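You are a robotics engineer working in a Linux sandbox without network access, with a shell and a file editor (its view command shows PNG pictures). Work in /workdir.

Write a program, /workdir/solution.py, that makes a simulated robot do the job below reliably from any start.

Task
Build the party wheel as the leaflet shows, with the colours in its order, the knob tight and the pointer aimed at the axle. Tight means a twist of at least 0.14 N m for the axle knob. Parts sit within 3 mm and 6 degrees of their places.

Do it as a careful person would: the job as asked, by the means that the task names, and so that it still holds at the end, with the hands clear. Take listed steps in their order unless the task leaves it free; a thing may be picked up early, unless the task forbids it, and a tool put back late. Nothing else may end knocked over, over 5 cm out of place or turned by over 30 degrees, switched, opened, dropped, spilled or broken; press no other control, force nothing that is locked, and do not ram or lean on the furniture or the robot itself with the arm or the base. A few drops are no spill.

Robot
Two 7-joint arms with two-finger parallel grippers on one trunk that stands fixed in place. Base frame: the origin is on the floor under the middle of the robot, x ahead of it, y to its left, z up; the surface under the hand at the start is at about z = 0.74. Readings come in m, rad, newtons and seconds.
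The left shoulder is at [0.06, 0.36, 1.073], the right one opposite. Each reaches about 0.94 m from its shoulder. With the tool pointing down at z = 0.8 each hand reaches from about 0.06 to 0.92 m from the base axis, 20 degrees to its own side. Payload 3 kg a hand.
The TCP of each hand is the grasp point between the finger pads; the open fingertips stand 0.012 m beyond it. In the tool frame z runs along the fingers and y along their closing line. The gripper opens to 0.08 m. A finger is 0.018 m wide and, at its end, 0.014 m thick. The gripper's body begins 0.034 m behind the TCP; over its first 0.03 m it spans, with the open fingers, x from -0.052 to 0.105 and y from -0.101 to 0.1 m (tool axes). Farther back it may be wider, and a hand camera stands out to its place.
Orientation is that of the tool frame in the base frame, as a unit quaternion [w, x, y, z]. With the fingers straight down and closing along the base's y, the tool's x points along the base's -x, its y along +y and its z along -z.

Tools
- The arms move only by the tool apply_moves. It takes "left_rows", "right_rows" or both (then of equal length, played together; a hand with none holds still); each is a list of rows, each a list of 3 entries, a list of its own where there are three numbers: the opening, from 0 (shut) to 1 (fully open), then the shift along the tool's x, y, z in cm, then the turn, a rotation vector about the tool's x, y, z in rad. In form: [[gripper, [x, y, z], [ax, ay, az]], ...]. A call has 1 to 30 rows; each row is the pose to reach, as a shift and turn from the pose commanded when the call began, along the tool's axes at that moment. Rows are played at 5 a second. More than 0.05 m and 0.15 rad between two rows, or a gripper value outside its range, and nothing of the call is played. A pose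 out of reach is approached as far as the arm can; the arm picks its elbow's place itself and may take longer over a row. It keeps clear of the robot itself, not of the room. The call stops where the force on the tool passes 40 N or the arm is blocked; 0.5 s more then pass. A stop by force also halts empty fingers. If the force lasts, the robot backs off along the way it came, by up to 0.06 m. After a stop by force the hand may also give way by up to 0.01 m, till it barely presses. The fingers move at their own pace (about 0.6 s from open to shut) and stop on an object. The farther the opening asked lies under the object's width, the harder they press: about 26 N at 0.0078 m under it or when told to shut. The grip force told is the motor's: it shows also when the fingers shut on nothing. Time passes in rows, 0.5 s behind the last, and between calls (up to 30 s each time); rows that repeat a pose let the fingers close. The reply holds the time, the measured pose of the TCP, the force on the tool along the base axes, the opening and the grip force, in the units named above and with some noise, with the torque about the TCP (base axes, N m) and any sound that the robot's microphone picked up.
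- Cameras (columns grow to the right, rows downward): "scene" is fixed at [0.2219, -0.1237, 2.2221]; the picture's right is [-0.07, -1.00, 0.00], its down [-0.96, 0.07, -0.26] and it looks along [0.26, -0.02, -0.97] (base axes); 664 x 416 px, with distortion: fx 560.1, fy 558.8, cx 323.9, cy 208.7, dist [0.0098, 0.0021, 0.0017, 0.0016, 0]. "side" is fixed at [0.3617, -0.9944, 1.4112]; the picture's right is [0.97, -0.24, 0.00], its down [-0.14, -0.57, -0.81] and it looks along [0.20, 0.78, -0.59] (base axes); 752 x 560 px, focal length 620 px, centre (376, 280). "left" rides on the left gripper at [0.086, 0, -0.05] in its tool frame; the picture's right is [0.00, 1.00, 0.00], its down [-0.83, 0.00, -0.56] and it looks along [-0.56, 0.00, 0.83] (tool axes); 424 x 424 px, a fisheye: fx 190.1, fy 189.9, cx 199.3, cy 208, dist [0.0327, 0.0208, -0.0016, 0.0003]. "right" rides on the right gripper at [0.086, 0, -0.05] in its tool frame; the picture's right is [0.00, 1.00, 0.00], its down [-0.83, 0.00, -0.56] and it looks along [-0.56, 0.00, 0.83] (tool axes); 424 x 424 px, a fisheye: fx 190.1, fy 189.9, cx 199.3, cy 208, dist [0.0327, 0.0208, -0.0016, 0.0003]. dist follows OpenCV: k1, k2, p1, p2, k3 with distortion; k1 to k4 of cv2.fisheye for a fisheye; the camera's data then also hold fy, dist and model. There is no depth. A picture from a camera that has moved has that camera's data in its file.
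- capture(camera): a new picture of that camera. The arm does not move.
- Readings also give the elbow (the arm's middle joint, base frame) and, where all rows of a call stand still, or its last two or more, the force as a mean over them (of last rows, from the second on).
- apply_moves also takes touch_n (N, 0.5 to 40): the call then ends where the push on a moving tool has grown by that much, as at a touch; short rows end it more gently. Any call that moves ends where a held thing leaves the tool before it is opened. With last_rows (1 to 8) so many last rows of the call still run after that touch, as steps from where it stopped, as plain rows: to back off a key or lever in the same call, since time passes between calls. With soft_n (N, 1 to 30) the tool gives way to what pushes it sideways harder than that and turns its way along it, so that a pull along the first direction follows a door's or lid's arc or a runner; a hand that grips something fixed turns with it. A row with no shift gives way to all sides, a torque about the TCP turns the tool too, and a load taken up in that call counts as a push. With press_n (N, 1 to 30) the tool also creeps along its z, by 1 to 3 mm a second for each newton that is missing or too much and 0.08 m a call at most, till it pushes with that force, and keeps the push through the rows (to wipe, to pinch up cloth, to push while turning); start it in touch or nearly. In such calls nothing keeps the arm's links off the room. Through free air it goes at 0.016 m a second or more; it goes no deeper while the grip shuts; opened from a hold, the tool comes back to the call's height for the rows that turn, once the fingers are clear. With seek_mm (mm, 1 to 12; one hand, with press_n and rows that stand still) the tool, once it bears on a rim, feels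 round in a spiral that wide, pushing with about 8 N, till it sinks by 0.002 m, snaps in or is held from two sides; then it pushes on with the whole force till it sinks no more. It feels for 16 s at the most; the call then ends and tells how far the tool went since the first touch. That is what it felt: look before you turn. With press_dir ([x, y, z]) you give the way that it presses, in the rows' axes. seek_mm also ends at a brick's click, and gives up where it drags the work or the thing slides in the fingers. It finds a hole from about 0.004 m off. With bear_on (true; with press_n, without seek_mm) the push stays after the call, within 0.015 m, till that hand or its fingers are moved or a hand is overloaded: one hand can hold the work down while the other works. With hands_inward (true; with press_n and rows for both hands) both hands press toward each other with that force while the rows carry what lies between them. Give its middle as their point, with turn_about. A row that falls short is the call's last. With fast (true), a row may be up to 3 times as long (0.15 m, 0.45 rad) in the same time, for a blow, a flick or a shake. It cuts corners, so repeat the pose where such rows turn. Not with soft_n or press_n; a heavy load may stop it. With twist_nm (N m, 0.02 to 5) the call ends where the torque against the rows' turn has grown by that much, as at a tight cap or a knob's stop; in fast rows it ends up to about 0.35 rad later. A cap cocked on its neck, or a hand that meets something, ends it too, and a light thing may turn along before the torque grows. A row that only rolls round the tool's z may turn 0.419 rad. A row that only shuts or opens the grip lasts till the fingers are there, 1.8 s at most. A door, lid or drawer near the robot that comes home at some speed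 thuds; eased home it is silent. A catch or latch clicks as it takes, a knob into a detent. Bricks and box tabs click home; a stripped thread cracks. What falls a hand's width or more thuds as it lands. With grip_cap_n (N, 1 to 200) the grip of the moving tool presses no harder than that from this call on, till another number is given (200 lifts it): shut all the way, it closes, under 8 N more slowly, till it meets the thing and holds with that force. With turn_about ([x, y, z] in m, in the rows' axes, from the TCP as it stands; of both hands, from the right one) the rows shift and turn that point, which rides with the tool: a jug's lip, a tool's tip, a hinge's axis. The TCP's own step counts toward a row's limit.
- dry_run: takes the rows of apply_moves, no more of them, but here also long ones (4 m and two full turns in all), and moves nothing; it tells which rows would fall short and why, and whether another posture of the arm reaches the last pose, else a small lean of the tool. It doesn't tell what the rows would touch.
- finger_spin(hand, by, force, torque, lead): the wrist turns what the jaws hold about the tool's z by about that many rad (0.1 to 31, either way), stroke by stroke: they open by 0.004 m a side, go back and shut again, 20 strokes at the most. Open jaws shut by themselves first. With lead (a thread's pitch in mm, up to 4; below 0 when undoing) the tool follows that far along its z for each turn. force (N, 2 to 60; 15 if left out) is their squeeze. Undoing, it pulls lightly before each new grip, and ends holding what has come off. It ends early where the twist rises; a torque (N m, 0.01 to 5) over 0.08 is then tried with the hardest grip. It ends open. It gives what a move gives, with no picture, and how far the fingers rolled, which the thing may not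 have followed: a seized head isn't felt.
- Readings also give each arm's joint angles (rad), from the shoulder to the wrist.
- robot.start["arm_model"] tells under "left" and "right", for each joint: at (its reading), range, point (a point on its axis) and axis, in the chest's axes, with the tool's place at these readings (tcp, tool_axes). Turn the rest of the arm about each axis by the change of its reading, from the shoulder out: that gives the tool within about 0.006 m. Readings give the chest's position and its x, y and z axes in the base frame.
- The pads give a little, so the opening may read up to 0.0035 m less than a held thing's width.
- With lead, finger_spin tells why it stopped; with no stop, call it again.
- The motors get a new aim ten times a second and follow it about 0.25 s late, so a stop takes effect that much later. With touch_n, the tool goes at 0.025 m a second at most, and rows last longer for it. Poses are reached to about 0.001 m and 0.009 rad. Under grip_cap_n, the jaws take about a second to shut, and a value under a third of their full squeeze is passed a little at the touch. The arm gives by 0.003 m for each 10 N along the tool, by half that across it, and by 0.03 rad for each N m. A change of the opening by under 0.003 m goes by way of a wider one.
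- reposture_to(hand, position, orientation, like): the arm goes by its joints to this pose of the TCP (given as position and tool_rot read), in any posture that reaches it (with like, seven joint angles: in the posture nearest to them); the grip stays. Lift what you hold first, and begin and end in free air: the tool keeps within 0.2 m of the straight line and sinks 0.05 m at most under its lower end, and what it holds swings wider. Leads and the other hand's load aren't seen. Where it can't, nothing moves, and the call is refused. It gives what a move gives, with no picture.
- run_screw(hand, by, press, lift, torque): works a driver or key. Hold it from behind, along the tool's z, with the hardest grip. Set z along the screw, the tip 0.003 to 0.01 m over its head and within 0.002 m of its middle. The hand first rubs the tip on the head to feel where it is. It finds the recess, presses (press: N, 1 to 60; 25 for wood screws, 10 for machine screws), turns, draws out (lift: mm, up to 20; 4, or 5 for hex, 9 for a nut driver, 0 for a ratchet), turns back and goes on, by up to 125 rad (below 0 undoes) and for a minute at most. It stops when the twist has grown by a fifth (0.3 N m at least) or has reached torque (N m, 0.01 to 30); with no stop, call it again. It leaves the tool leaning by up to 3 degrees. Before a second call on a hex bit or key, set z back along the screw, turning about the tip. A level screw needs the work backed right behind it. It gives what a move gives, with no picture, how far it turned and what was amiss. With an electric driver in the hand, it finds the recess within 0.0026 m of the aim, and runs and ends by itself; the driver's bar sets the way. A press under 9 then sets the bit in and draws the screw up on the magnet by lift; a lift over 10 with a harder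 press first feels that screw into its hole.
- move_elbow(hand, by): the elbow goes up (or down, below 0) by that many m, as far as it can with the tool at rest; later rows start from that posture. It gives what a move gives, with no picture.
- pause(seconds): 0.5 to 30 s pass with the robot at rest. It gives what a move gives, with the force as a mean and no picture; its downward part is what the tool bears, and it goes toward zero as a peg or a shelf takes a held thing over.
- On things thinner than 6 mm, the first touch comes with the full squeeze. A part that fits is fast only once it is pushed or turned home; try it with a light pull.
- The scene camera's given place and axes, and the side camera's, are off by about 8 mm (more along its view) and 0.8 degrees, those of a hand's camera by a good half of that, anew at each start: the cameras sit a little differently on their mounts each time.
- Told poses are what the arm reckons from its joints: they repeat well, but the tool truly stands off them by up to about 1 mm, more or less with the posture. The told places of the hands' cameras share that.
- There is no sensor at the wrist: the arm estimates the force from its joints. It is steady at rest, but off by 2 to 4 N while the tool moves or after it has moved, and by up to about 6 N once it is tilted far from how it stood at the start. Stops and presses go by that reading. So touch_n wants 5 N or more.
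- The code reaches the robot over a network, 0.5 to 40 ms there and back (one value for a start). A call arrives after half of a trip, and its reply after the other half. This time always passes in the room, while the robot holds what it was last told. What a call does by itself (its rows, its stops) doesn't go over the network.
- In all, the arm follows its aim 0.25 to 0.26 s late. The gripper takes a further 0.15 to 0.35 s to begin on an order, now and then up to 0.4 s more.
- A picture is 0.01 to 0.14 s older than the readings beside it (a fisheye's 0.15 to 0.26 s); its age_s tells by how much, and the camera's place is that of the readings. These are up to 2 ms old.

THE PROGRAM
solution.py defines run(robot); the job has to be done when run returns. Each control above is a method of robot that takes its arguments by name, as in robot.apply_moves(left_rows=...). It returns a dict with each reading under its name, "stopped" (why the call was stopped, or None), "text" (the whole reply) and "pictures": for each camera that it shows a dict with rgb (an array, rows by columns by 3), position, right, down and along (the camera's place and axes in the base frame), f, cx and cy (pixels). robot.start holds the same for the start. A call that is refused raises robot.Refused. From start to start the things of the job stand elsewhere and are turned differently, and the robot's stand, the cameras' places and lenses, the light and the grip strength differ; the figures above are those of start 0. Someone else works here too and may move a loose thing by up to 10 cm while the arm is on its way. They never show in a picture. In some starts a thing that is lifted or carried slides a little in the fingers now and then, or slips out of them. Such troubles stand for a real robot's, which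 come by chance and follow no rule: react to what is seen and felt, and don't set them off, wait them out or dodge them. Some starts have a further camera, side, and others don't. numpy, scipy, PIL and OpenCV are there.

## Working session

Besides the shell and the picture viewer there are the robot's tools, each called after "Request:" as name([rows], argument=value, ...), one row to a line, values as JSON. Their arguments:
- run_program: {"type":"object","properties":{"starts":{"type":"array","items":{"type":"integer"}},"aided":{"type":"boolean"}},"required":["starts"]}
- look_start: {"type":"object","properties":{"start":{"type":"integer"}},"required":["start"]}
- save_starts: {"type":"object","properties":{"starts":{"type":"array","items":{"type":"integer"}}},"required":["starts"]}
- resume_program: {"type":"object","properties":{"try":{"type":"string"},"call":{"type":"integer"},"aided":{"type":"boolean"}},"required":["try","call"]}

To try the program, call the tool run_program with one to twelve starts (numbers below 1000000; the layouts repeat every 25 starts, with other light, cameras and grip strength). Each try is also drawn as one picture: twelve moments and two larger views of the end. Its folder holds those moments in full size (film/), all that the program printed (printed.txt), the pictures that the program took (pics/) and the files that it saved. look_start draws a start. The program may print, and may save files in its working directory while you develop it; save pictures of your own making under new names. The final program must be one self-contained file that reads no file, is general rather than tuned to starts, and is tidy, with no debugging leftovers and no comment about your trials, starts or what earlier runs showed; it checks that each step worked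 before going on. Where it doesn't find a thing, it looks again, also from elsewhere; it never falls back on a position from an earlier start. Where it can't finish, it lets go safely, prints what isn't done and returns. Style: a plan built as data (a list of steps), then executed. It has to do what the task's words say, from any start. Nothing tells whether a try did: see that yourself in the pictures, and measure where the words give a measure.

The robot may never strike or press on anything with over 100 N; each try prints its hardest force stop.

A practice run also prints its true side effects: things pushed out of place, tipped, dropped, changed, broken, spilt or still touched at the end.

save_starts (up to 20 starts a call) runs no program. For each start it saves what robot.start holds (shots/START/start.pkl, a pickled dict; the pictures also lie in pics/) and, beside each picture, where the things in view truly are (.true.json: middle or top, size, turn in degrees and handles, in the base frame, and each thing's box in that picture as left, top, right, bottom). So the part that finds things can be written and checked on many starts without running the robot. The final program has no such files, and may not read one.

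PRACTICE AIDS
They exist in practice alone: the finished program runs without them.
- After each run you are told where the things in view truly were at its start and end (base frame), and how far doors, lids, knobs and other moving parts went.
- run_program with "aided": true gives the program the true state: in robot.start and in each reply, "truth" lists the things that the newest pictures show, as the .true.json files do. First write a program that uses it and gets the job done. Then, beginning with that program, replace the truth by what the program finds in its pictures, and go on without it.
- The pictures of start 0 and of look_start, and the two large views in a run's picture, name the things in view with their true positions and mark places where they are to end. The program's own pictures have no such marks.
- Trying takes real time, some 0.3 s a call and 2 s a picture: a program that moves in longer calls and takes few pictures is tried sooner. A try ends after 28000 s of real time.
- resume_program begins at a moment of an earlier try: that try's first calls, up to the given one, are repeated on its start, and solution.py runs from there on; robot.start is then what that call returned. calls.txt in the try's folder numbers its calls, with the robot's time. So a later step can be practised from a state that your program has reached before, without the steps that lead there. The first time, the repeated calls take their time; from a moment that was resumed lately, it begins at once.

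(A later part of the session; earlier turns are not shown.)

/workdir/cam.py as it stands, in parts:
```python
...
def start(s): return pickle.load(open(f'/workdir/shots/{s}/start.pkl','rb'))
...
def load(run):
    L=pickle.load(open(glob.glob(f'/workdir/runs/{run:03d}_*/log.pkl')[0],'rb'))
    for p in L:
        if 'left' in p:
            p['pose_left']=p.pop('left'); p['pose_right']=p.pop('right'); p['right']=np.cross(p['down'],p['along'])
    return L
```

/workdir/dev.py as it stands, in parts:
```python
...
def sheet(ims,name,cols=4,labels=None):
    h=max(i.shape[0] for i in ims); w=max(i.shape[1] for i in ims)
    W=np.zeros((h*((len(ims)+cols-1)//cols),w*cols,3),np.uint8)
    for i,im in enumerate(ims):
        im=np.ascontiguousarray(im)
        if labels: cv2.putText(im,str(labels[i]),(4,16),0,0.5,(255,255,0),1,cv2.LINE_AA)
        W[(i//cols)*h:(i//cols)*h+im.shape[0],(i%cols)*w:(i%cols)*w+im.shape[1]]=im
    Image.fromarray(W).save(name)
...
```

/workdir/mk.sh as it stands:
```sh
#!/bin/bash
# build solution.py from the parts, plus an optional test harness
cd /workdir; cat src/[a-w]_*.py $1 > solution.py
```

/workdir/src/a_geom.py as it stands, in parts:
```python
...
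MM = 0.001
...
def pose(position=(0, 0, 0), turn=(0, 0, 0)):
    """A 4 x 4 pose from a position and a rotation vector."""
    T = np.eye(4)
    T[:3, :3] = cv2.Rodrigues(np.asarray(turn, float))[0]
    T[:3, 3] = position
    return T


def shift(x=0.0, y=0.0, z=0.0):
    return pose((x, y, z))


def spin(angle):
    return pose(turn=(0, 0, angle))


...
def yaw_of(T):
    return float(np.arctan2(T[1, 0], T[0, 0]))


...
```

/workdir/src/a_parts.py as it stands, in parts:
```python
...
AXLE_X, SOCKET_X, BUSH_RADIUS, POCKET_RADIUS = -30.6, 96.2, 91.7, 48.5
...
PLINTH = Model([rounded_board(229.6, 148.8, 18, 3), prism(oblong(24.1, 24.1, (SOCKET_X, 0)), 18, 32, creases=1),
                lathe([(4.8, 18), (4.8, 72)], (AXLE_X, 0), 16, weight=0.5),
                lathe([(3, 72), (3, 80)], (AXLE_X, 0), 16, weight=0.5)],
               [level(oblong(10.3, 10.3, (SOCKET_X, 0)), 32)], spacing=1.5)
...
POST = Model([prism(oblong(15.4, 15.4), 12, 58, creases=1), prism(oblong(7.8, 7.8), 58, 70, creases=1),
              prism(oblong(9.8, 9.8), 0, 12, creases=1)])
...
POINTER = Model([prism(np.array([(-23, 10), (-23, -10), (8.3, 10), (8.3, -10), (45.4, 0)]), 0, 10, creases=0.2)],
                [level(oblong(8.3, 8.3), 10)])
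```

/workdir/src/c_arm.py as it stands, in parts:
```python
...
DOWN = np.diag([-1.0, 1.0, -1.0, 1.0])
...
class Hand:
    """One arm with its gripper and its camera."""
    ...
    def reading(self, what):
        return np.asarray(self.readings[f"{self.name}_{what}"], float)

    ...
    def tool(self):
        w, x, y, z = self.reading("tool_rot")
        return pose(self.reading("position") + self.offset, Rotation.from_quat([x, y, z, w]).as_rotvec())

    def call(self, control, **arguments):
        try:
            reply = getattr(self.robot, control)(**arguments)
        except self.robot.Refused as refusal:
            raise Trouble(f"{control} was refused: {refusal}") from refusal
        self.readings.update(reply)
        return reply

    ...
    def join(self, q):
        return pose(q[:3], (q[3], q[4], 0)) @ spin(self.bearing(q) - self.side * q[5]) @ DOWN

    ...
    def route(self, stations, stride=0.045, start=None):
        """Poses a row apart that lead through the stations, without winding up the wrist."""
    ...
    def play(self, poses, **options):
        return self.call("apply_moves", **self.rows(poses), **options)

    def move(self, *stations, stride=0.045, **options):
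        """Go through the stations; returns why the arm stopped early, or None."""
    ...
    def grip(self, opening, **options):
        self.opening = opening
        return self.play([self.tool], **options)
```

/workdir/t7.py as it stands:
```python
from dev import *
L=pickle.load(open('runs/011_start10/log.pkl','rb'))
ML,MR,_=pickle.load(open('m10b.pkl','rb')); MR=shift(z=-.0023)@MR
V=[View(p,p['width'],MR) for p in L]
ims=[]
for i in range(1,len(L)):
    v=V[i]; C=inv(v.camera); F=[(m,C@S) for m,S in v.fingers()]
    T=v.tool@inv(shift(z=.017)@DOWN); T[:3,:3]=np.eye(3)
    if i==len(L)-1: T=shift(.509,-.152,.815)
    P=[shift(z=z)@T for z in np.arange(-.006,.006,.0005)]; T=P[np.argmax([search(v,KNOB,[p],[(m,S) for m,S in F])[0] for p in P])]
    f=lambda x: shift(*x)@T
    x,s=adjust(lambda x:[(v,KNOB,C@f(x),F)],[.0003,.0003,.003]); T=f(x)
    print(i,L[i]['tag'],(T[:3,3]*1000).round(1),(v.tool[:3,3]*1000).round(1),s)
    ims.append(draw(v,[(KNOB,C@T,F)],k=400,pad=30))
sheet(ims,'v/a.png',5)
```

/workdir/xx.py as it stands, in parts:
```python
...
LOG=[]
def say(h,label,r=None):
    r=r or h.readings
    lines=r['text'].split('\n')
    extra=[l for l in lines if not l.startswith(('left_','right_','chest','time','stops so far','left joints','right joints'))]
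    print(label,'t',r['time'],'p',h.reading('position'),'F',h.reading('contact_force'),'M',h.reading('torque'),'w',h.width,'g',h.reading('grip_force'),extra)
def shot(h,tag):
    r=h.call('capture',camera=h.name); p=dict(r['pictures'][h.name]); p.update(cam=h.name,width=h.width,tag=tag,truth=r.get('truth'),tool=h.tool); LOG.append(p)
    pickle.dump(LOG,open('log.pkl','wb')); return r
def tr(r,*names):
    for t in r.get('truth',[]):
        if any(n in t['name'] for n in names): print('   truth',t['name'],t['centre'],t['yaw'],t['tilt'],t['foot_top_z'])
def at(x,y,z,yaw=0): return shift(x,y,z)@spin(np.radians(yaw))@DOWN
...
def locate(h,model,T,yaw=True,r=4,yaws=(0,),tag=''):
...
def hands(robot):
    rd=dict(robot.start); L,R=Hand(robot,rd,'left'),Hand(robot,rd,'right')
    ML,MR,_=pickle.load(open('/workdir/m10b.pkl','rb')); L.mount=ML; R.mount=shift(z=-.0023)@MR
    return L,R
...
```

Request:
resume_program(try="010_start10", call=78, aided=true)

```text
start 10: the program ran to its end; ended at 229 s after 44 calls; force stops 1, the hardest at 40 N; side effects: none; picture: runs/012_start10/film.png
truly, at the start (base frame, m): wheel plinth middle [0.484, -0.144, 0.78], turned 165.0 degrees; bearing ring middle [0.661, -0.105, 0.745], turned -73.0 degrees; wheel disc middle [0.567, 0.254, 0.758], turned -44.0 degrees; red wedge middle [0.496, -0.453, 0.751], turned -91.0 degrees; wheel peg middle [0.83, 0.212, 0.756], turned -113.0 degrees; yellow wedge middle [0.607, -0.304, 0.751], turned -11.0 degrees; wheel peg middle [0.837, 0.417, 0.756], turned 97.0 degrees; blue wedge middle [0.624, -0.403, 0.751], turned -16.0 degrees; wheel peg middle [0.799, -0.073, 0.756], turned -59.0 degrees; orange wedge middle [0.501, -0.301, 0.751], turned 9.0 degrees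; wheel peg middle [0.734, -0.001, 0.756], turned -93.0 degrees; green wedge middle [0.734, -0.371, 0.751], turned -2.0 degrees; wheel peg middle [0.914, 0.206, 0.756], turned -27.0 degrees; purple wedge middle [0.832, -0.519, 0.751], turned -135.0 degrees; wheel peg middle [0.62, 0.087, 0.756], turned -17.0 degrees; hub washer middle [0.543, 0.049, 0.744], turned 48.0 degrees
truly, at the end (base frame, m): wheel plinth middle [0.482, -0.144, 0.78], turned 164.0 degrees; wheel disc middle [0.511, -0.152, 0.786], turned -75.0 degrees; red wedge middle [0.496, -0.453, 0.751], turned -91.0 degrees; wheel peg middle [0.83, 0.212, 0.756], turned -113.0 degrees; yellow wedge middle [0.607, -0.304, 0.751], turned -11.0 degrees; wheel peg middle [0.837, 0.417, 0.756], turned 97.0 degrees; blue wedge middle [0.624, -0.403, 0.751], turned -16.0 degrees; wheel peg middle [0.799, -0.073, 0.756], turned -59.0 degrees; orange wedge middle [0.501, -0.301, 0.751], turned 9.0 degrees; wheel peg middle [0.734, -0.001, 0.756], turned -93.0 degrees; green wedge middle [0.734, -0.371, 0.751], turned -2.0 degrees; wheel peg middle [0.914, 0.206, 0.756], turned -27.0 degrees; purple wedge middle [0.832, -0.519, 0.751], turned -135.0 degrees; wheel peg middle [0.62, 0.087, 0.756], turned -17.0 degrees; hub washer middle [0.511, -0.152, 0.808], turned 47.0 degrees; pointer post middle [0.655, -0.214, 0.78], turned -86.0 degrees
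0.066  2.405 -0.052  0.452 -2.196]
   truth wheel plinth [0.482, -0.143, 0.78] 165.0 0 [0.74, 0.821]
back t 150.7 p [ 0.5103 -0.15    0.8351] F [1.5 2.2 0.3] M [-0.18  0.18  0.26] w 0.0418 g 0.0 ['right hand out of reach, approached as far as the arm can: row 8 (row 8: joint 7 at its end (1 is at the shoulder); short by 0.0 m and 0.105 rad)']
[-0.953  1.264  1.401  2.285 -1.442  1.253 -3.641]
stroke t 155.4 p [ 0.51   -0.1511  0.8345] F [-4.6 -1.7  1.7] M [-0.02 -0.09 -0.01] w 0.029 g 29.6 []
[-0.874  0.939  1.265  2.304 -1.225  0.96   1.012]
   truth wheel plinth [0.482, -0.143, 0.78] 165.0 0 [0.74, 0.821]
back t 159.5 p [ 0.511  -0.1501  0.8351] F [-0.2  1.   1.2] M [-0.06  0.04  0.03] w 0.042 g 0.0 []
[-0.955  1.269  1.403  2.283 -1.445  1.257 -3.646]
stroke t 166.1 p [ 0.5106 -0.151   0.8341] F [ 0.  -2.8  0.1] M [-0.15  0.05  0.07] w 0.029 g 30.4 []
[-0.876  0.948  1.269  2.302 -1.232  0.969  1.012]
   truth wheel plinth [0.482, -0.143, 0.78] 165.0 0 [0.74, 0.821]
back t 170.3 p [ 0.5105 -0.1496  0.8343] F [0.8 1.9 1.4] M [-0.22  0.04  0.09] w 0.0418 g 0.1 []
[-0.955  1.272  1.401  2.285 -1.449  1.255 -3.648]
stroke t 174.9 p [ 0.5101 -0.151   0.8334] F [-1.2 -3.   0.9] M [-0.02  0.14  0.13] w 0.029 g 29.5 []
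[-0.878  0.955  1.271  2.302 -1.237  0.97   1.016]
   truth wheel plinth [0.482, -0.143, 0.78] 165.0 0 [0.74, 0.821]
spin t 226.0 p [ 0.5113 -0.1525  0.8313] F [-0.2  0.6 -0.4] M [ 0.1  -0.05  0.22] w 0.0458 g 0.0 ['fingers rolled: 8.57', 'strokes: 6', 'stopped: the twist at the wrist rose to the torque asked for']
35.16395329078938
   truth wheel plinth [0.482, -0.144, 0.78] 164.0 0 [0.74, 0.821]
   truth wheel disc [0.511, -0.152, 0.786] -75.0 0 [0.768, 0.804]
   truth wheel plinth [0.482, -0.144, 0.78] 164.0 0 [0.74, 0.821]
[('apply_moves', 6.31, 1.9, []), ('apply_moves', 4.44, 3.7, []), ('apply_moves', 8.97, 3.0, ['twist_nm']), ('apply_moves', 4.96, 4.2, []), ('apply_moves', 3.14, 1.7, []), ('apply_moves', 9.5, 2.9, ['twist_nm']), ('apply_moves', 4.5, 3.8, []), ('apply_moves', 9.47, 2.9, ['twist_nm']), ('apply_moves', 3.54, 3.6, []), ('apply_moves', 3.09, 1.7, []), ('apply_moves', 4.96, 3.9, []), ('apply_moves', 4.51, 1.7, []), ('apply_moves', 11.96, 3.0, ['twist_nm']), ('apply_moves', 5.09, 4.1, []), ('apply_moves', 4.41, 1.7, []), ('apply_moves', 15.9, 4.9, ['twist_nm']), ('apply_moves', 5.49, 4.2, []), ('apply_moves', 4.61, 1.6, []), ('apply_moves', 9.77, 3.0, ['twist_nm']), ('finger_spin', 108.77, 51.1, ['hand', 'by', 'lead', 'torque'])]
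```

```bash
cd /workdir; cat runs/012*/printed.txt | cut -c1-900
```

```text
knob gripped t 109.2 p [ 0.677  -0.0248  0.7585] F [-0.5  2.4  0.2] M [-0.19 -0.1   0.18] w 0.029 g 30.2 []
down t 113.9 p [ 0.5118 -0.15    0.8391] F [ 0.1 -0.1 -0.4] M [0.02 0.19 0.23] w 0.029 g 29.8 ['stopped in row 4 (right hand): the force on the tool passed its limit at 40 N (the readings are from after the stop); the commanded pose is now the measured one']
[ 0.415  0.279  0.017  2.403 -0.017  0.463  0.452]
first t 115.8 p [ 0.511  -0.1508  0.8377] F [ 0.1 -0.6 -0.5] M [ 0.06 -0.09  0.15] w 0.029 g 30.4 []
[ 1.117  0.36  -0.635  2.384  0.452  0.511  2.054]
back t 119.5 p [ 0.5114 -0.1498  0.8385] F [ 1.1  1.1 -0.1] M [-0.1  0.1  0. ] w 0.0418 g 0.2 []
[ 0.243  0.284  0.18   2.403 -0.124  0.461 -2.246]
stroke t 124.1 p [ 0.5108 -0.151   0.8377] F [ 0.1 -2.5  0.8] M [-0.21  0.01  0.11] w 0.0287 g 30.0 []
[ 1.182  0.377 -0.693  2.384  0.492  0.515  2.042]
   truth wheel plinth [0.482, -0.143, 0.78] 165.0 0 [0.74, 0.821]
back t 128.3 p [ 0.5117 -0.1502  0.8375] F [-0.3  1.5 -0.7] M [ 0.05 -0.09  0.2 ] w 0.0418 g 0.1 []
[ 0.321  0.286  0.105  2.4   -0.07   0.466 -2.276]
stroke t 132.9 p [ 0.5111 -0.1508  0.8368] F [-0.3 -0.2  2.8] M [-0.23  0.03  0.08] w 0.0287 g 29.4 []
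[ 1.204  0.389 -0.714  2.381  0.52   0.522  2.023]
   truth wheel plinth [0.482, -0.143, 0.78] 165.0 0 [0.74, 0.821]
back t 136.7 p [ 0.5112 -0.15    0.8372] F [1.1 0.6 0.9] M [0.05 0.3  0.11] w 0.0418 g 0.1 []
[ 0.332  0.286  0.096  2.4   -0.065  0.464 -2.286]
stroke t 140.7 p [ 0.511  -0.1508  0.8366] F [ 0.  -1.8 -0.6] M [-0.26  0.04  0.26] w 0.0287 g 29.9 []
[ 1.234  0.401 -0.742  2.379  0.55   0.529  1.998]
   truth wheel plinth [0.482, -0.143, 0.78] 165.0 0 [0.74, 0.821]
back t 144.3 p [ 0.5112 -0.1498  0.836 ] F [1.4 2.1 0.3] M [-0.07  0.1   0.21] w 0.0418 g 0.1 []
[ 0.361  0.288  0.07   2.405 -0.058  0.452 -2.286]
stroke t 146.8 p [ 0.511  -0.1507  0.836 ] F [0.  2.5 0.2] M [-0.13 -0.03  0.19] w 0.0287 g 30.3 ['stopped in row 2 (right hand): the torque grew by the amount asked; the commanded pose is now the measured one']
[ 0.365  0.286  0.066  2.405 -0.052  0.452 -2.196]
   truth wheel plinth [0.482, -0.143, 0.78] 165.0 0 [0.74, 0.821]
back t 150.7 p [ 0.5103 -0.15    0.8351] F [1.5 2.2 0.3] M [-0.18  0.18  0.26] w 0.0418 g 0.0 ['right hand out of reach, approached as far as the arm can: row 8 (row 8: joint 7 at its end (1 is at the shoulder); short by 0.0 m and 0.105 rad)']
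[-0.953  1.264  1.401  2.285 -1.442  1.253 -3.641]
stroke t 155.4 p [ 0.51   -0.1511  0.8345] F [-4.6 -1.7  1.7] M [-0.02 -0.09 -0.01] w 0.029 g 29.6 []
[-0.874  0.939  1.265  2.304 -1.225  0.96   1.012]
   truth wheel plinth [0.482, -0.143, 0.78] 165.0 0 [0.74, 0.821]
back t 159.5 p [ 0.511  -0.1501  0.8351] F [-0.2  1.   1.2] M [-0.06  0.04  0.03] w 0.042 g 0.0 []
[-0.955  1.269  1.403  2.283 -1.445  1.257 -3.646]
stroke t 166.1 p [ 0.5106 -0.151   0.8341] F [ 0.  -2.8  0.1] M [-0.15  0.05  0.07] w 0.029 g 30.4 []
[-0.876  0.948  1.269  2.302 -1.232  0.969  1.012]
   truth wheel plinth [0.482, -0.143, 0.78] 165.0 0 [0.74, 0.821]
back t 170.3 p [ 0.5105 -0.1496  0.8343] F [0.8 1.9 1.4] M [-0.22  0.04  0.09] w 0.0418 g 0.1 []
[-0.955  1.272  1.401  2.285 -1.449  1.255 -3.648]
stroke t 174.9 p [ 0.5101 -0.151   0.8334] F [-1.2 -3.   0.9] M [-0.02  0.14  0.13] w 0.029 g 29.5 []
[-0.878  0.955  1.271  2.302 -1.237  0.97   1.016]
   truth wheel plinth [0.482, -0.143, 0.78] 165.0 0 [0.74, 0.821]
spin t 226.0 p [ 0.5113 -0.1525  0.8313] F [-0.2  0.6 -0.4] M [ 0.1  -0.05  0.22] w 0.0458 g 0.0 ['fingers rolled: 8.57', 'strokes: 6', 'stopped: the twist at the wrist rose to the torque asked for']
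35.16395329078938
   truth wheel plinth [0.482, -0.144, 0.78] 164.0 0 [0.74, 0.821]
   truth wheel disc [0.511, -0.152, 0.786] -75.0 0 [0.768, 0.804]
   truth wheel plinth [0.482, -0.144, 0.78] 164.0 0 [0.74, 0.821]
[('apply_moves', 6.31, 1.9, []), ('apply_moves', 4.44, 3.7, []), ('apply_moves', 8.97, 3.0, ['twist_nm']), ('apply_moves', 4.96, 4.2, []), ('apply_moves', 3.14, 1.7, []), ('apply_moves', 9.5, 2.9, ['twist_nm']), ('apply_moves', 4.5, 3.8, []), ('apply_moves', 9.47, 2.9, ['twist_nm']), ('apply_moves', 3.54, 3.6, []), ('apply_moves', 3.09, 1.7, []), ('apply_moves', 4.96, 3.9, []), ('apply_moves', 4.51, 1.7, []), ('apply_moves', 11.96, 3.0, ['twist_nm']), ('apply_moves', 5.09, 4.1, []), ('apply_moves', 4.41, 1.7, []), ('apply_moves', 15.9, 4.9, ['twist_nm']), ('apply_moves', 5.49, 4.2, []), ('apply_moves', 4.61, 1.6, []), ('apply_moves', 9.77, 3.0, ['twist_nm']), ('finger_spin', 108.77, 51.1, ['hand', 'by', 'lead', 'torque'])]
```

```bash
cd /workdir && sed -i 's/011_start10/012_start10/; s/shift(z=.017)/shift(z=.019)/; s/range(1,len(L))/range(len(L))/; s/shift(.509,-.152,.815)/shift(.511,-.152,.813)/' t7.py && python t7.py; cat runs/012*/calls.txt | tail -3
```

```text
0 stroke [ 511.  -151.1  818.9] [ 511.  -150.9  837.8] [np.float64(0.4635672476259704)]
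1 stroke [ 510.9 -150.9  818.3] [ 510.9 -150.7  837. ] [np.float64(0.44908547102900964)]
2 stroke [ 511.2 -151.1  817.6] [ 511.2 -150.9  836.8] [np.float64(0.4567119492396215)]
3 stroke [ 511.2 -151.3  817.3] [ 511.3 -151.1  835.8] [np.float64(0.37756511188457254)]
4 stroke [ 509.5 -151.2  817.3] [ 509.5 -151.1  834.7] [np.float64(0.29988224358890764)]
5 stroke [ 510.  -151.   816.4] [ 510.  -150.9  834.5] [np.float64(0.307975552040415)]
6 stroke [ 510.  -151.2  815.5] [ 510.  -151.2  833.5] [np.float64(0.31864709082291875)]
7 spun [ 511.  -152.7  813.6] [ 511.  -152.7  831.3] [np.float64(0.43396980289689374)]
8 left [ 511.2 -152.3  812.6] [ 510.5 -152.5  891.5] [np.float64(0.5307215099860929)]
120 228.1 s apply_moves
121 229.1 s pause
122 229.2 s capture
```

View /workdir/v/a.png

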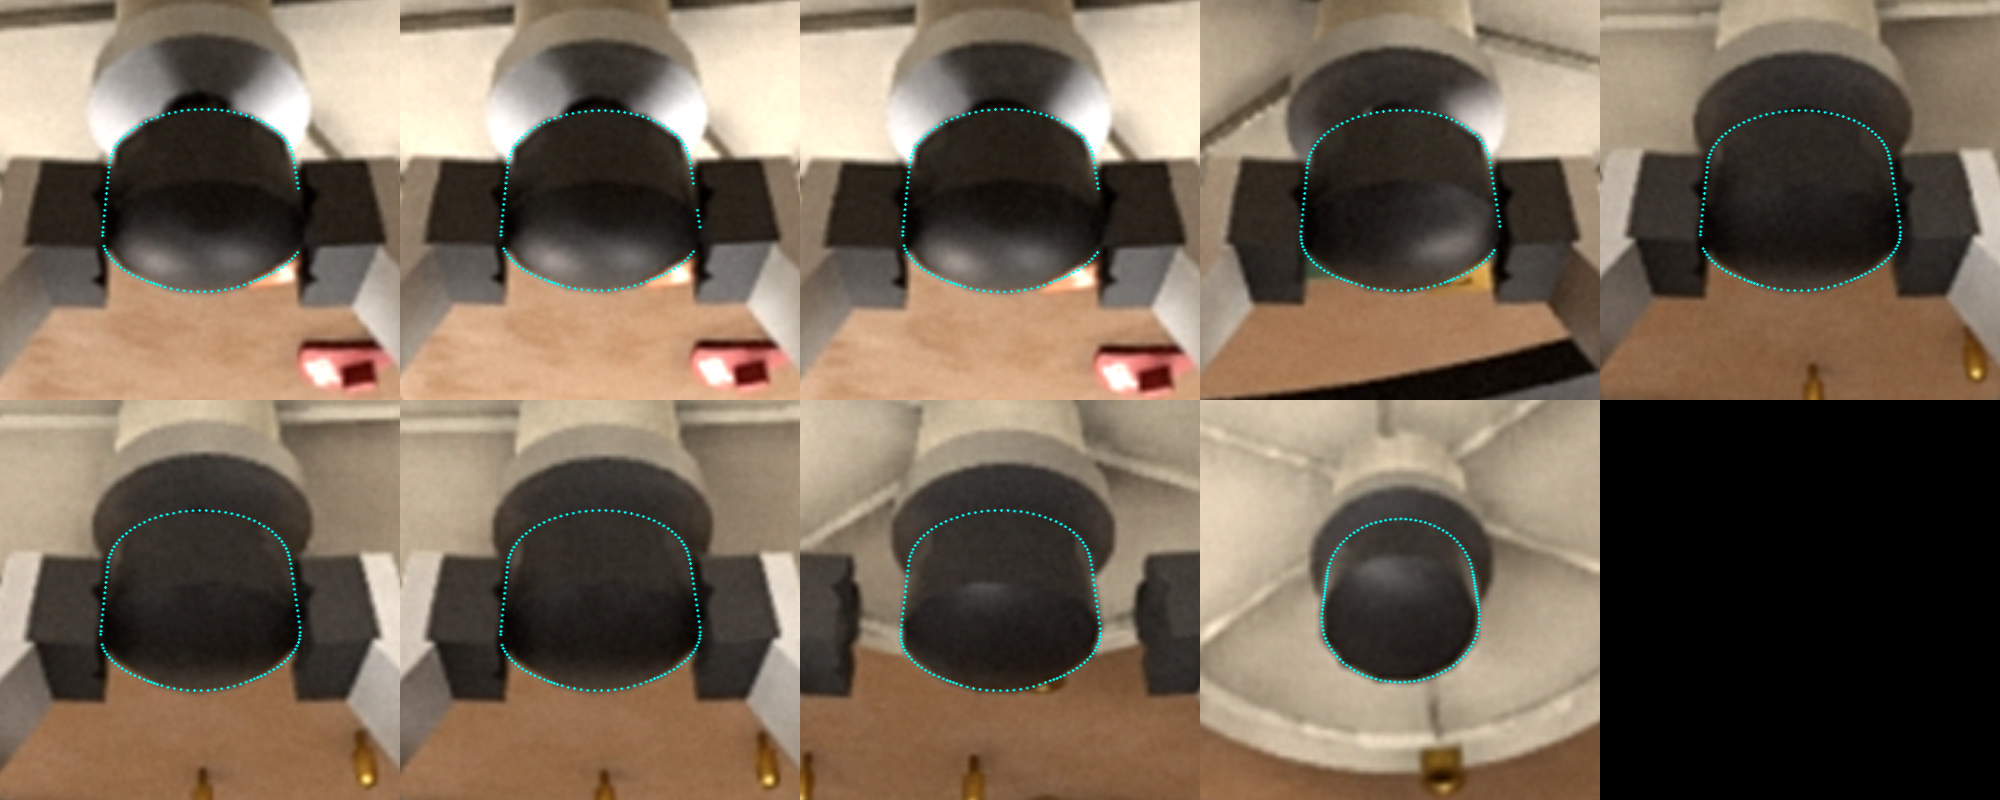

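```bash
cd /workdir && cat > x4.py <<'EOF'

def run(robot):
    L,R=hands(robot)
    h=R; h.opening=0.05
    T=h.tool.copy(); T[:3,3]=(.5112,-.1523,.8313)
    h.move(T); h.grip(0); say(h,'grip')
    r=h.call('finger_spin',hand=h.name,by=2,lead=1.0,torque=0.22); say(h,'spin again'); print(np.degrees(yaw_of(h.tool@DOWN)))
    h.grip(0); h.call('pause',seconds=.5); say(h,'grip'); print(np.degrees(yaw_of(h.tool@DOWN)))
    for k in range(10):
        r=h.call('apply_moves',right_rows=[[0,[0,0,0],[0,0,.06]]]*3); say(h,'twist'); print('   yaw',np.degrees(yaw_of(h.tool@DOWN)).round(1))
        if k%3==0: tr(shot(h,'twist'),'plinth','disc')
    h.grip(0.05); say(h,'open'); h.move(shift(z=.07)@h.tool); h.call('pause',seconds=.5)
    r=shot(h,'left'); tr(r,'plinth')
    t=[t for t in r['truth'] if 'plinth' in t['name']][0]
    P=pose((*t['centre'][:2],.74),(0,0,np.radians(t['yaw'])))
    # post
    S=pose((0.6554,-0.2147,.745),(0,0,np.radians(5.2))); G=shift(z=.052)@DOWN; h.opening=.04
    h.move(shift(z=.09)@S@G); h.call('pause',seconds=.5)
    S,r=locate(h,POST,S,tag='post'); tr(r,'post')
    h.move(shift(z=.02)@S@G); h.move(S@G,stride=.01); h.grip(0); say(h,'post gripped'); shot(h,'post held')
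    h.move(shift(z=.02)@S@G,stride=.005); say(h,'post lifted'); h.move(shift(z=.11)@S@G)
    goal=lambda: P@shift(SOCKET_X*MM,0,.020)@spin(np.pi)
    h.move(shift(z=.095)@goal()@G); h.move(shift(z=.04)@goal()@G); h.call('pause',seconds=.5)
    P,r=locate(h,PLINTH,P,tag='plinth'); tr(r,'plinth','post')
    h.move(shift(z=.015)@goal()@G); h.call('pause',seconds=.5); say(h,'above'); tr(shot(h,'above'),'post'); print(goal()[:3,3])
    h.move(shift(z=-.002)@goal()@G,stride=.002,touch_n=6); say(h,'down'); tr(shot(h,'down'),'post')
    if h.tool[2,3]>(goal()@G)[2,3]+.004:
        h.play([h.tool]*2,press_n=6,seek_mm=3); say(h,'seek'); tr(shot(h,'seek'),'post','plinth')
    h.play([h.tool]*5,press_n=12); say(h,'press'); tr(shot(h,'pressed'),'post')
    h.grip(.04); h.move(shift(z=.07)@h.tool); h.call('pause',seconds=.5)
    Q,r=locate(h,POST,goal(),tag='post in'); tr(r,'post','plinth')
    # pointer
    S=pose((0.7851,-0.2327,.74),(0,0,np.radians(122.1))); G=shift(z=.0145)@spin(np.pi)@DOWN; h.opening=.04
    h.move(shift(z=.11)@S@G); h.call('pause',seconds=.5)
    S,r=locate(h,POINTER,S,tag='pointer'); tr(r,'pointer')
    h.move(shift(z=.02)@S@G); h.move(S@G,stride=.01); h.grip(0); say(h,'pointer gripped'); shot(h,'pointer held')
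    h.move(shift(z=.13)@S@G)
    goal=lambda: Q@shift(z=.058)
    h.move(shift(z=.05)@goal()@G); h.move(shift(z=.016)@goal()@G); h.call('pause',seconds=.5); say(h,'above'); tr(shot(h,'above'),'pointer'); print(goal()[:3,3])
    h.move(shift(z=-.002)@goal()@G,stride=.002,touch_n=6); say(h,'down'); tr(shot(h,'down'),'pointer')
    if h.tool[2,3]>(goal()@G)[2,3]+.004:
        h.play([h.tool]*2,press_n=6,seek_mm=3); say(h,'seek'); tr(shot(h,'seek'),'pointer','plinth')
    h.play([h.tool]*5,press_n=12); say(h,'press'); tr(shot(h,'pressed'),'pointer')
    h.grip(.04); h.move(shift(z=.07)@h.tool); h.call('pause',seconds=.5); tr(shot(h,'left'),'pointer','plinth')
    robot.capture(camera='side')
EOF
cat xh.py x4.py > xx.py && ./mk.sh xx.py
```

```text
(no output)
```

Request:
resume_program(try="012_start10", call=122, aided=true)

```text
start 10: the program ran to its end; ended at 310 s after 69 calls; force stops 1, the hardest at 40 N; side effects: none; picture: runs/013_start10/film.png
truly, at the start (base frame, m): wheel plinth middle [0.484, -0.144, 0.78], turned 165.0 degrees; bearing ring middle [0.661, -0.105, 0.745], turned -73.0 degrees; wheel disc middle [0.567, 0.254, 0.758], turned -44.0 degrees; red wedge middle [0.496, -0.453, 0.751], turned -91.0 degrees; wheel peg middle [0.83, 0.212, 0.756], turned -113.0 degrees; yellow wedge middle [0.607, -0.304, 0.751], turned -11.0 degrees; wheel peg middle [0.837, 0.417, 0.756], turned 97.0 degrees; blue wedge middle [0.624, -0.403, 0.751], turned -16.0 degrees; wheel peg middle [0.799, -0.073, 0.756], turned -59.0 degrees; orange wedge middle [0.501, -0.301, 0.751], turned 9.0 degrees; wheel peg middle [0.734, -0.001, 0.756], turned -93.0 degrees; green wedge middle [0.734, -0.371, 0.751], turned -2.0 degrees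; wheel peg middle [0.914, 0.206, 0.756], turned -27.0 degrees; purple wedge middle [0.832, -0.519, 0.751], turned -135.0 degrees; wheel peg middle [0.62, 0.087, 0.756], turned -17.0 degrees; hub washer middle [0.543, 0.049, 0.744], turned 48.0 degrees
truly, at the end (base frame, m): wheel plinth middle [0.482, -0.144, 0.78], turned 164.0 degrees; wheel disc middle [0.511, -0.152, 0.786], turned -75.0 degrees; red wedge middle [0.496, -0.453, 0.751], turned -91.0 degrees; wheel peg middle [0.83, 0.212, 0.756], turned -113.0 degrees; yellow wedge middle [0.607, -0.304, 0.751], turned -11.0 degrees; wheel peg middle [0.837, 0.417, 0.756], turned 97.0 degrees; blue wedge middle [0.624, -0.403, 0.751], turned -16.0 degrees; wheel peg middle [0.799, -0.073, 0.756], turned -59.0 degrees; orange wedge middle [0.501, -0.301, 0.751], turned 9.0 degrees; wheel peg middle [0.734, -0.001, 0.756], turned -93.0 degrees; green wedge middle [0.734, -0.371, 0.751], turned -2.0 degrees; wheel peg middle [0.914, 0.206, 0.756], turned -27.0 degrees; purple wedge middle [0.832, -0.519, 0.751], turned -135.0 degrees; wheel peg middle [0.62, 0.087, 0.756], turned -17.0 degrees; hub washer middle [0.511, -0.152, 0.808], turned 47.0 degrees; pointer post middle [0.39, -0.118, 0.793], turned -106.0 degrees
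4 g 29.6 []
   yaw -0.1
   truth wheel plinth [0.482, -0.144, 0.78] 164.0 0 [0.74, 0.821]
   truth wheel disc [0.511, -0.152, 0.786] -75.0 0 [0.768, 0.804]
open t 258.0 p [ 0.5122 -0.1527  0.8303] F [-1.7  1.7  0.3] M [-0.06 -0.23  0.19] w 0.0502 g 0.0 []
   truth wheel plinth [0.482, -0.144, 0.78] 164.0 0 [0.74, 0.821]
  located post [ 0.6553 -0.2143  0.745 ] 5.25 support [0.35]
   truth pointer post [0.655, -0.214, 0.78] -86.0 0 [0.745, 0.815]
post gripped t 266.0 p [ 0.6552 -0.2137  0.7969] F [-0.8  1.1  1.3] M [-0.29 -0.18  0.26] w 0.0157 g 29.6 []
post lifted t 267.6 p [ 0.6554 -0.2144  0.8162] F [-0.6  0.7 -1. ] M [-0.1  -0.02 -0.08] w 0.0157 g 30.2 []
  located plinth [ 0.4822 -0.1449  0.74  ] 164.14 support [0.38]
   truth wheel plinth [0.482, -0.144, 0.78] 164.0 0 [0.74, 0.821]
   truth pointer post [0.39, -0.117, 0.835] -106.0 0 [0.8, 0.87]
above t 274.8 p [ 0.3905 -0.1185  0.8263] F [1.  0.3 0.6] M [ 0.01 -0.05  0.3 ] w 0.0157 g 29.9 []
   truth pointer post [0.391, -0.118, 0.809] -106.0 0 [0.774, 0.844]
[ 0.3897 -0.1186  0.76  ]
down t 277.1 p [ 0.3895 -0.1179  0.8106] F [-2.6  0.   1.8] M [0.06 0.07 0.23] w 0.0157 g 29.8 []
   truth pointer post [0.39, -0.118, 0.794] -106.0 1 [0.759, 0.829]
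press t 278.7 p [ 0.3898 -0.1178  0.81  ] F [-2.5 -0.1 11.5] M [0.06 0.1  0.09] w 0.0157 g 29.9 []
   truth pointer post [0.39, -0.118, 0.793] -106.0 0 [0.758, 0.828]
  located post in [ 0.389  -0.1183  0.76  ] -14.19 support [0.42]
   truth wheel plinth [0.482, -0.144, 0.78] 164.0 0 [0.74, 0.821]
   truth pointer post [0.39, -0.118, 0.793] -106.0 0 [0.758, 0.828]
  located pointer [ 0.7856 -0.2323  0.74  ] 121.81 support [0.53]
   truth pointer post [0.39, -0.118, 0.793] -106.0 0 [0.758, 0.828]
pointer gripped t 291.1 p [ 0.7849 -0.2319  0.7544] F [ 0.3  1.5 -0.6] M [-0.06 -0.1   0.21] w 0.0191 g 29.9 []
above t 301.5 p [ 0.3896 -0.1184  0.8484] F [ 0.8  1.2 -0.8] M [-0.08  0.27  0.05] w 0.0191 g 30.5 []
   truth pointer post [0.39, -0.118, 0.793] -106.0 0 [0.758, 0.828]
[ 0.389  -0.1183  0.818 ]
down t 304.9 p [ 0.3888 -0.1191  0.8303] F [1.6 1.6 2.6] M [0.   0.12 0.14] w 0.0191 g 29.8 []
   truth pointer post [0.389, -0.119, 0.793] -106.0 1 [0.758, 0.828]
press t 306.4 p [ 0.3893 -0.1184  0.8299] F [ 0.5  1.7 13. ] M [-0.02  0.12  0.06] w 0.0191 g 29.8 []
   truth pointer post [0.39, -0.118, 0.793] -106.0 0 [0.758, 0.828]
   truth wheel plinth [0.482, -0.144, 0.78] 164.0 0 [0.74, 0.821]
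   truth pointer post [0.39, -0.118, 0.793] -106.0 0 [0.758, 0.828]
```

```bash
cd /workdir; cat runs/013*/printed.txt | cut -c1-400
```

```text
grip t 231.3 p [ 0.5118 -0.1522  0.8309] F [0.  3.4 0.9] M [-0.26  0.06  0.23] w 0.0284 g 29.8 []
spin again t 242.7 p [ 0.5117 -0.1523  0.8309] F [1.6 0.5 0.9] M [-0.1   0.04  0.33] w 0.0447 g 0.0 ['fingers rolled: 0.035', 'strokes: 2', 'stopped: the twist at the wrist rose to the torque asked for']
33.46403468500962
grip t 245.4 p [ 0.5117 -0.1523  0.8309] F [1.6 0.6 0.8] M [-0.11  0.07  0.35] w 0.0284 g 29.8 []
33.46403468500962
twist t 246.5 p [ 0.5121 -0.1522  0.8309] F [2.6 1.2 0.8] M [-0.03  0.01  0.64] w 0.0287 g 30.0 []
   yaw 30.9
   truth wheel plinth [0.482, -0.144, 0.78] 164.0 0 [0.74, 0.821]
   truth wheel disc [0.511, -0.152, 0.786] -75.0 0 [0.768, 0.804]
twist t 247.7 p [ 0.512  -0.1523  0.8309] F [1.5 0.5 1.1] M [-0.08  0.05  0.51] w 0.0287 g 30.1 []
   yaw 27.4
twist t 248.8 p [ 0.512  -0.1523  0.8309] F [1.1 1.1 0.6] M [0.01 0.22 0.53] w 0.029 g 29.5 []
   yaw 23.7
twist t 249.9 p [ 0.5121 -0.1524  0.8309] F [1.  0.9 0.7] M [0.01 0.01 0.6 ] w 0.0293 g 29.7 []
   yaw 20.3
   truth wheel plinth [0.482, -0.144, 0.78] 164.0 0 [0.74, 0.821]
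   truth wheel disc [0.511, -0.152, 0.786] -75.0 0 [0.768, 0.804]
twist t 251.1 p [ 0.5121 -0.1523  0.831 ] F [0.8 1.6 1.3] M [-0.44 -0.11  0.33] w 0.0293 g 29.4 []
   yaw 16.7
twist t 252.2 p [ 0.5122 -0.1524  0.8311] F [1.1 2.1 0.4] M [-0.28  0.08  0.26] w 0.029 g 29.8 []
   yaw 13.3
twist t 253.4 p [ 0.5121 -0.1524  0.8311] F [ 2.6  1.5 -0.3] M [-0.23 -0.2   0.37] w 0.029 g 30.7 []
   yaw 9.8
   truth wheel plinth [0.482, -0.144, 0.78] 164.0 0 [0.74, 0.821]
   truth wheel disc [0.511, -0.152, 0.786] -75.0 0 [0.768, 0.804]
twist t 254.6 p [ 0.512  -0.1525  0.8312] F [-0.7  1.6 -0.4] M [-0.01 -0.13  0.36] w 0.0287 g 29.7 []
   yaw 6.3
twist t 255.7 p [ 0.5121 -0.1526  0.8314] F [-0.6  1.4 -0.9] M [-0.02 -0.07  0.58] w 0.0284 g 29.6 []
   yaw 3.1
twist t 256.8 p [ 0.5118 -0.1526  0.8314] F [-2.1  1.7  0.2] M [-0.17 -0.34  0.51] w 0.0284 g 29.6 []
   yaw -0.1
   truth wheel plinth [0.482, -0.144, 0.78] 164.0 0 [0.74, 0.821]
   truth wheel disc [0.511, -0.152, 0.786] -75.0 0 [0.768, 0.804]
open t 258.0 p [ 0.5122 -0.1527  0.8303] F [-1.7  1.7  0.3] M [-0.06 -0.23  0.19] w 0.0502 g 0.0 []
   truth wheel plinth [0.482, -0.144, 0.78] 164.0 0 [0.74, 0.821]
  located post [ 0.6553 -0.2143  0.745 ] 5.25 support [0.35]
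   truth pointer post [0.655, -0.214, 0.78] -86.0 0 [0.745, 0.815]
post gripped t 266.0 p [ 0.6552 -0.2137  0.7969] F [-0.8  1.1  1.3] M [-0.29 -0.18  0.26] w 0.0157 g 29.6 []
post lifted t 267.6 p [ 0.6554 -0.2144  0.8162] F [-0.6  0.7 -1. ] M [-0.1  -0.02 -0.08] w 0.0157 g 30.2 []
  located plinth [ 0.4822 -0.1449  0.74  ] 164.14 support [0.38]
   truth wheel plinth [0.482, -0.144, 0.78] 164.0 0 [0.74, 0.821]
   truth pointer post [0.39, -0.117, 0.835] -106.0 0 [0.8, 0.87]
above t 274.8 p [ 0.3905 -0.1185  0.8263] F [1.  0.3 0.6] M [ 0.01 -0.05  0.3 ] w 0.0157 g 29.9 []
   truth pointer post [0.391, -0.118, 0.809] -106.0 0 [0.774, 0.844]
[ 0.3897 -0.1186  0.76  ]
down t 277.1 p [ 0.3895 -0.1179  0.8106] F [-2.6  0.   1.8] M [0.06 0.07 0.23] w 0.0157 g 29.8 []
   truth pointer post [0.39, -0.118, 0.794] -106.0 1 [0.759, 0.829]
press t 278.7 p [ 0.3898 -0.1178  0.81  ] F [-2.5 -0.1 11.5] M [0.06 0.1  0.09] w 0.0157 g 29.9 []
   truth pointer post [0.39, -0.118, 0.793] -106.0 0 [0.758, 0.828]
  located post in [ 0.389  -0.1183  0.76  ] -14.19 support [0.42]
   truth wheel plinth [0.482, -0.144, 0.78] 164.0 0 [0.74, 0.821]
   truth pointer post [0.39, -0.118, 0.793] -106.0 0 [0.758, 0.828]
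  located pointer [ 0.7856 -0.2323  0.74  ] 121.81 support [0.53]
   truth pointer post [0.39, -0.118, 0.793] -106.0 0 [0.758, 0.828]
pointer gripped t 291.1 p [ 0.7849 -0.2319  0.7544] F [ 0.3  1.5 -0.6] M [-0.06 -0.1   0.21] w 0.0191 g 29.9 []
above t 301.5 p [ 0.3896 -0.1184  0.8484] F [ 0.8  1.2 -0.8] M [-0.08  0.27  0.05] w 0.0191 g 30.5 []
   truth pointer post [0.39, -0.118, 0.793] -106.0 0 [0.758, 0.828]
[ 0.389  -0.1183  0.818 ]
down t 304.9 p [ 0.3888 -0.1191  0.8303] F [1.6 1.6 2.6] M [0.   0.12 0.14] w 0.0191 g 29.8 []
   truth pointer post [0.389, -0.119, 0.793] -106.0 1 [0.758, 0.828]
press t 306.4 p [ 0.3893 -0.1184  0.8299] F [ 0.5  1.7 13. ] M [-0.02  0.12  0.06] w 0.0191 g 29.8 []
   truth pointer post [0.39, -0.118, 0.793] -106.0 0 [0.758, 0.828]
   truth wheel plinth [0.482, -0.144, 0.78] 164.0 0 [0.74, 0.821]
   truth pointer post [0.39, -0.118, 0.793] -106.0 0 [0.758, 0.828]
```

```bash
cd /workdir && cat > t7.py <<'EOF'
from dev import *
L=pickle.load(open('runs/013_start10/log.pkl','rb'))
print([(i,p['tag']) for i,p in enumerate(L)])
idx=[5,6,7,8,10,11,12,13,14,15,16,17]
sheet([np.clip(L[i]['rgb']*1.2,0,255).astype(np.uint8) for i in idx],'v/a.png',4,[f"{i} {L[i]['tag']}" for i in idx])
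EOF
python t7.py
```

```text
[(0, 'twist'), (1, 'twist'), (2, 'twist'), (3, 'twist'), (4, 'left'), (5, 'post'), (6, 'post held'), (7, 'plinth'), (8, 'above'), (9, 'down'), (10, 'pressed'), (11, 'post in'), (12, 'pointer'), (13, 'pointer held'), (14, 'above'), (15, 'down'), (16, 'pressed'), (17, 'left')]
```

View /workdir/v/a.png

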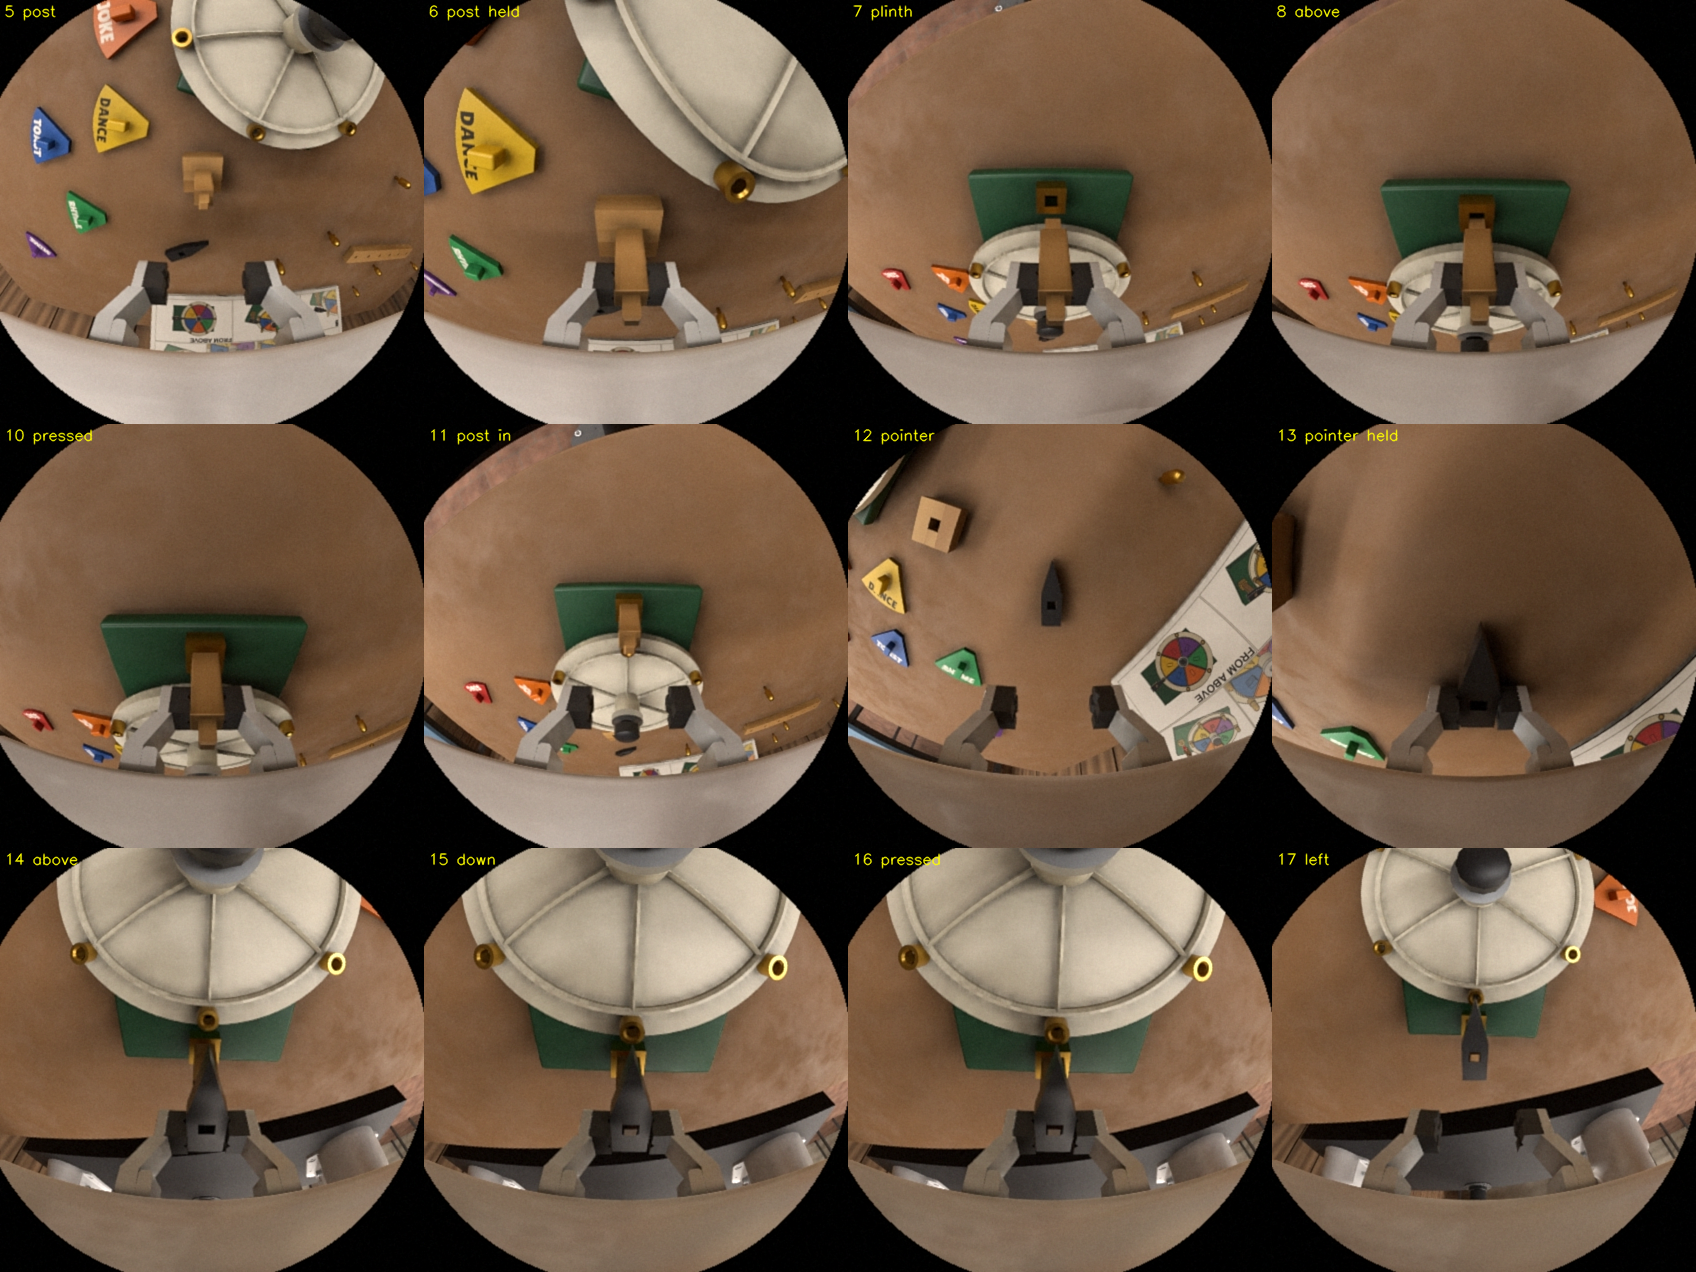

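```bash
cd /workdir && cat > x5.py <<'EOF'

def run(robot):
    t0=time.time()
    rd=dict(robot.start); L,R=Hand(robot,rd,'left'),Hand(robot,rd,'right')
    T={t['name']:t for t in robot.start['truth']}
    def look(h,tag):
        a=h.reading('position'); time.sleep(.35); r=shot(h,tag); LOG[-1]['moved']=np.linalg.norm(a-h.reading('position')); T.update({t['name']:t for t in r['truth']})
    def go(h,T):
        P=h.route([T]); 
        for part in np.array_split(np.array(P+[P[-1]]),-(-(len(P)+1)//22)): r=h.play(part)
        if r['stopped']: print(r['stopped'])
    for h in (L,R):
        for x,y in ((.5,.13),(.76,.13),(.78,.39),(.74,.65),(.5,.65),(.5,.39)):
            go(h,at(x,y*h.side,.94)); look(h,'survey')
    c=T['wheel plinth']['centre']
    for h in (L,R):
        h.opening=.03
        for roll,z in ((-1.3,.87),(0.2,.91),(1.6,.87),(3.0,.9)):
            go(h,h.join([c[0],c[1],z,0,0,roll])); look(h,'cal'); print(h.name,roll,h.reading('joint angles'),h.reading('elbow'))
        go(h,at(.4,.5*h.side,.95))
    pickle.dump(LOG,open('log.pkl','wb'))
    print('moved',np.array([p['moved'] for p in LOG])*1000)
    print('real',time.time()-t0,time.strftime('%X',time.gmtime(t0)),time.strftime('%X',time.gmtime()))
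EOF
cat xh.py x5.py > xx.py && ./mk.sh xx.py
```

```text
(no output)
```

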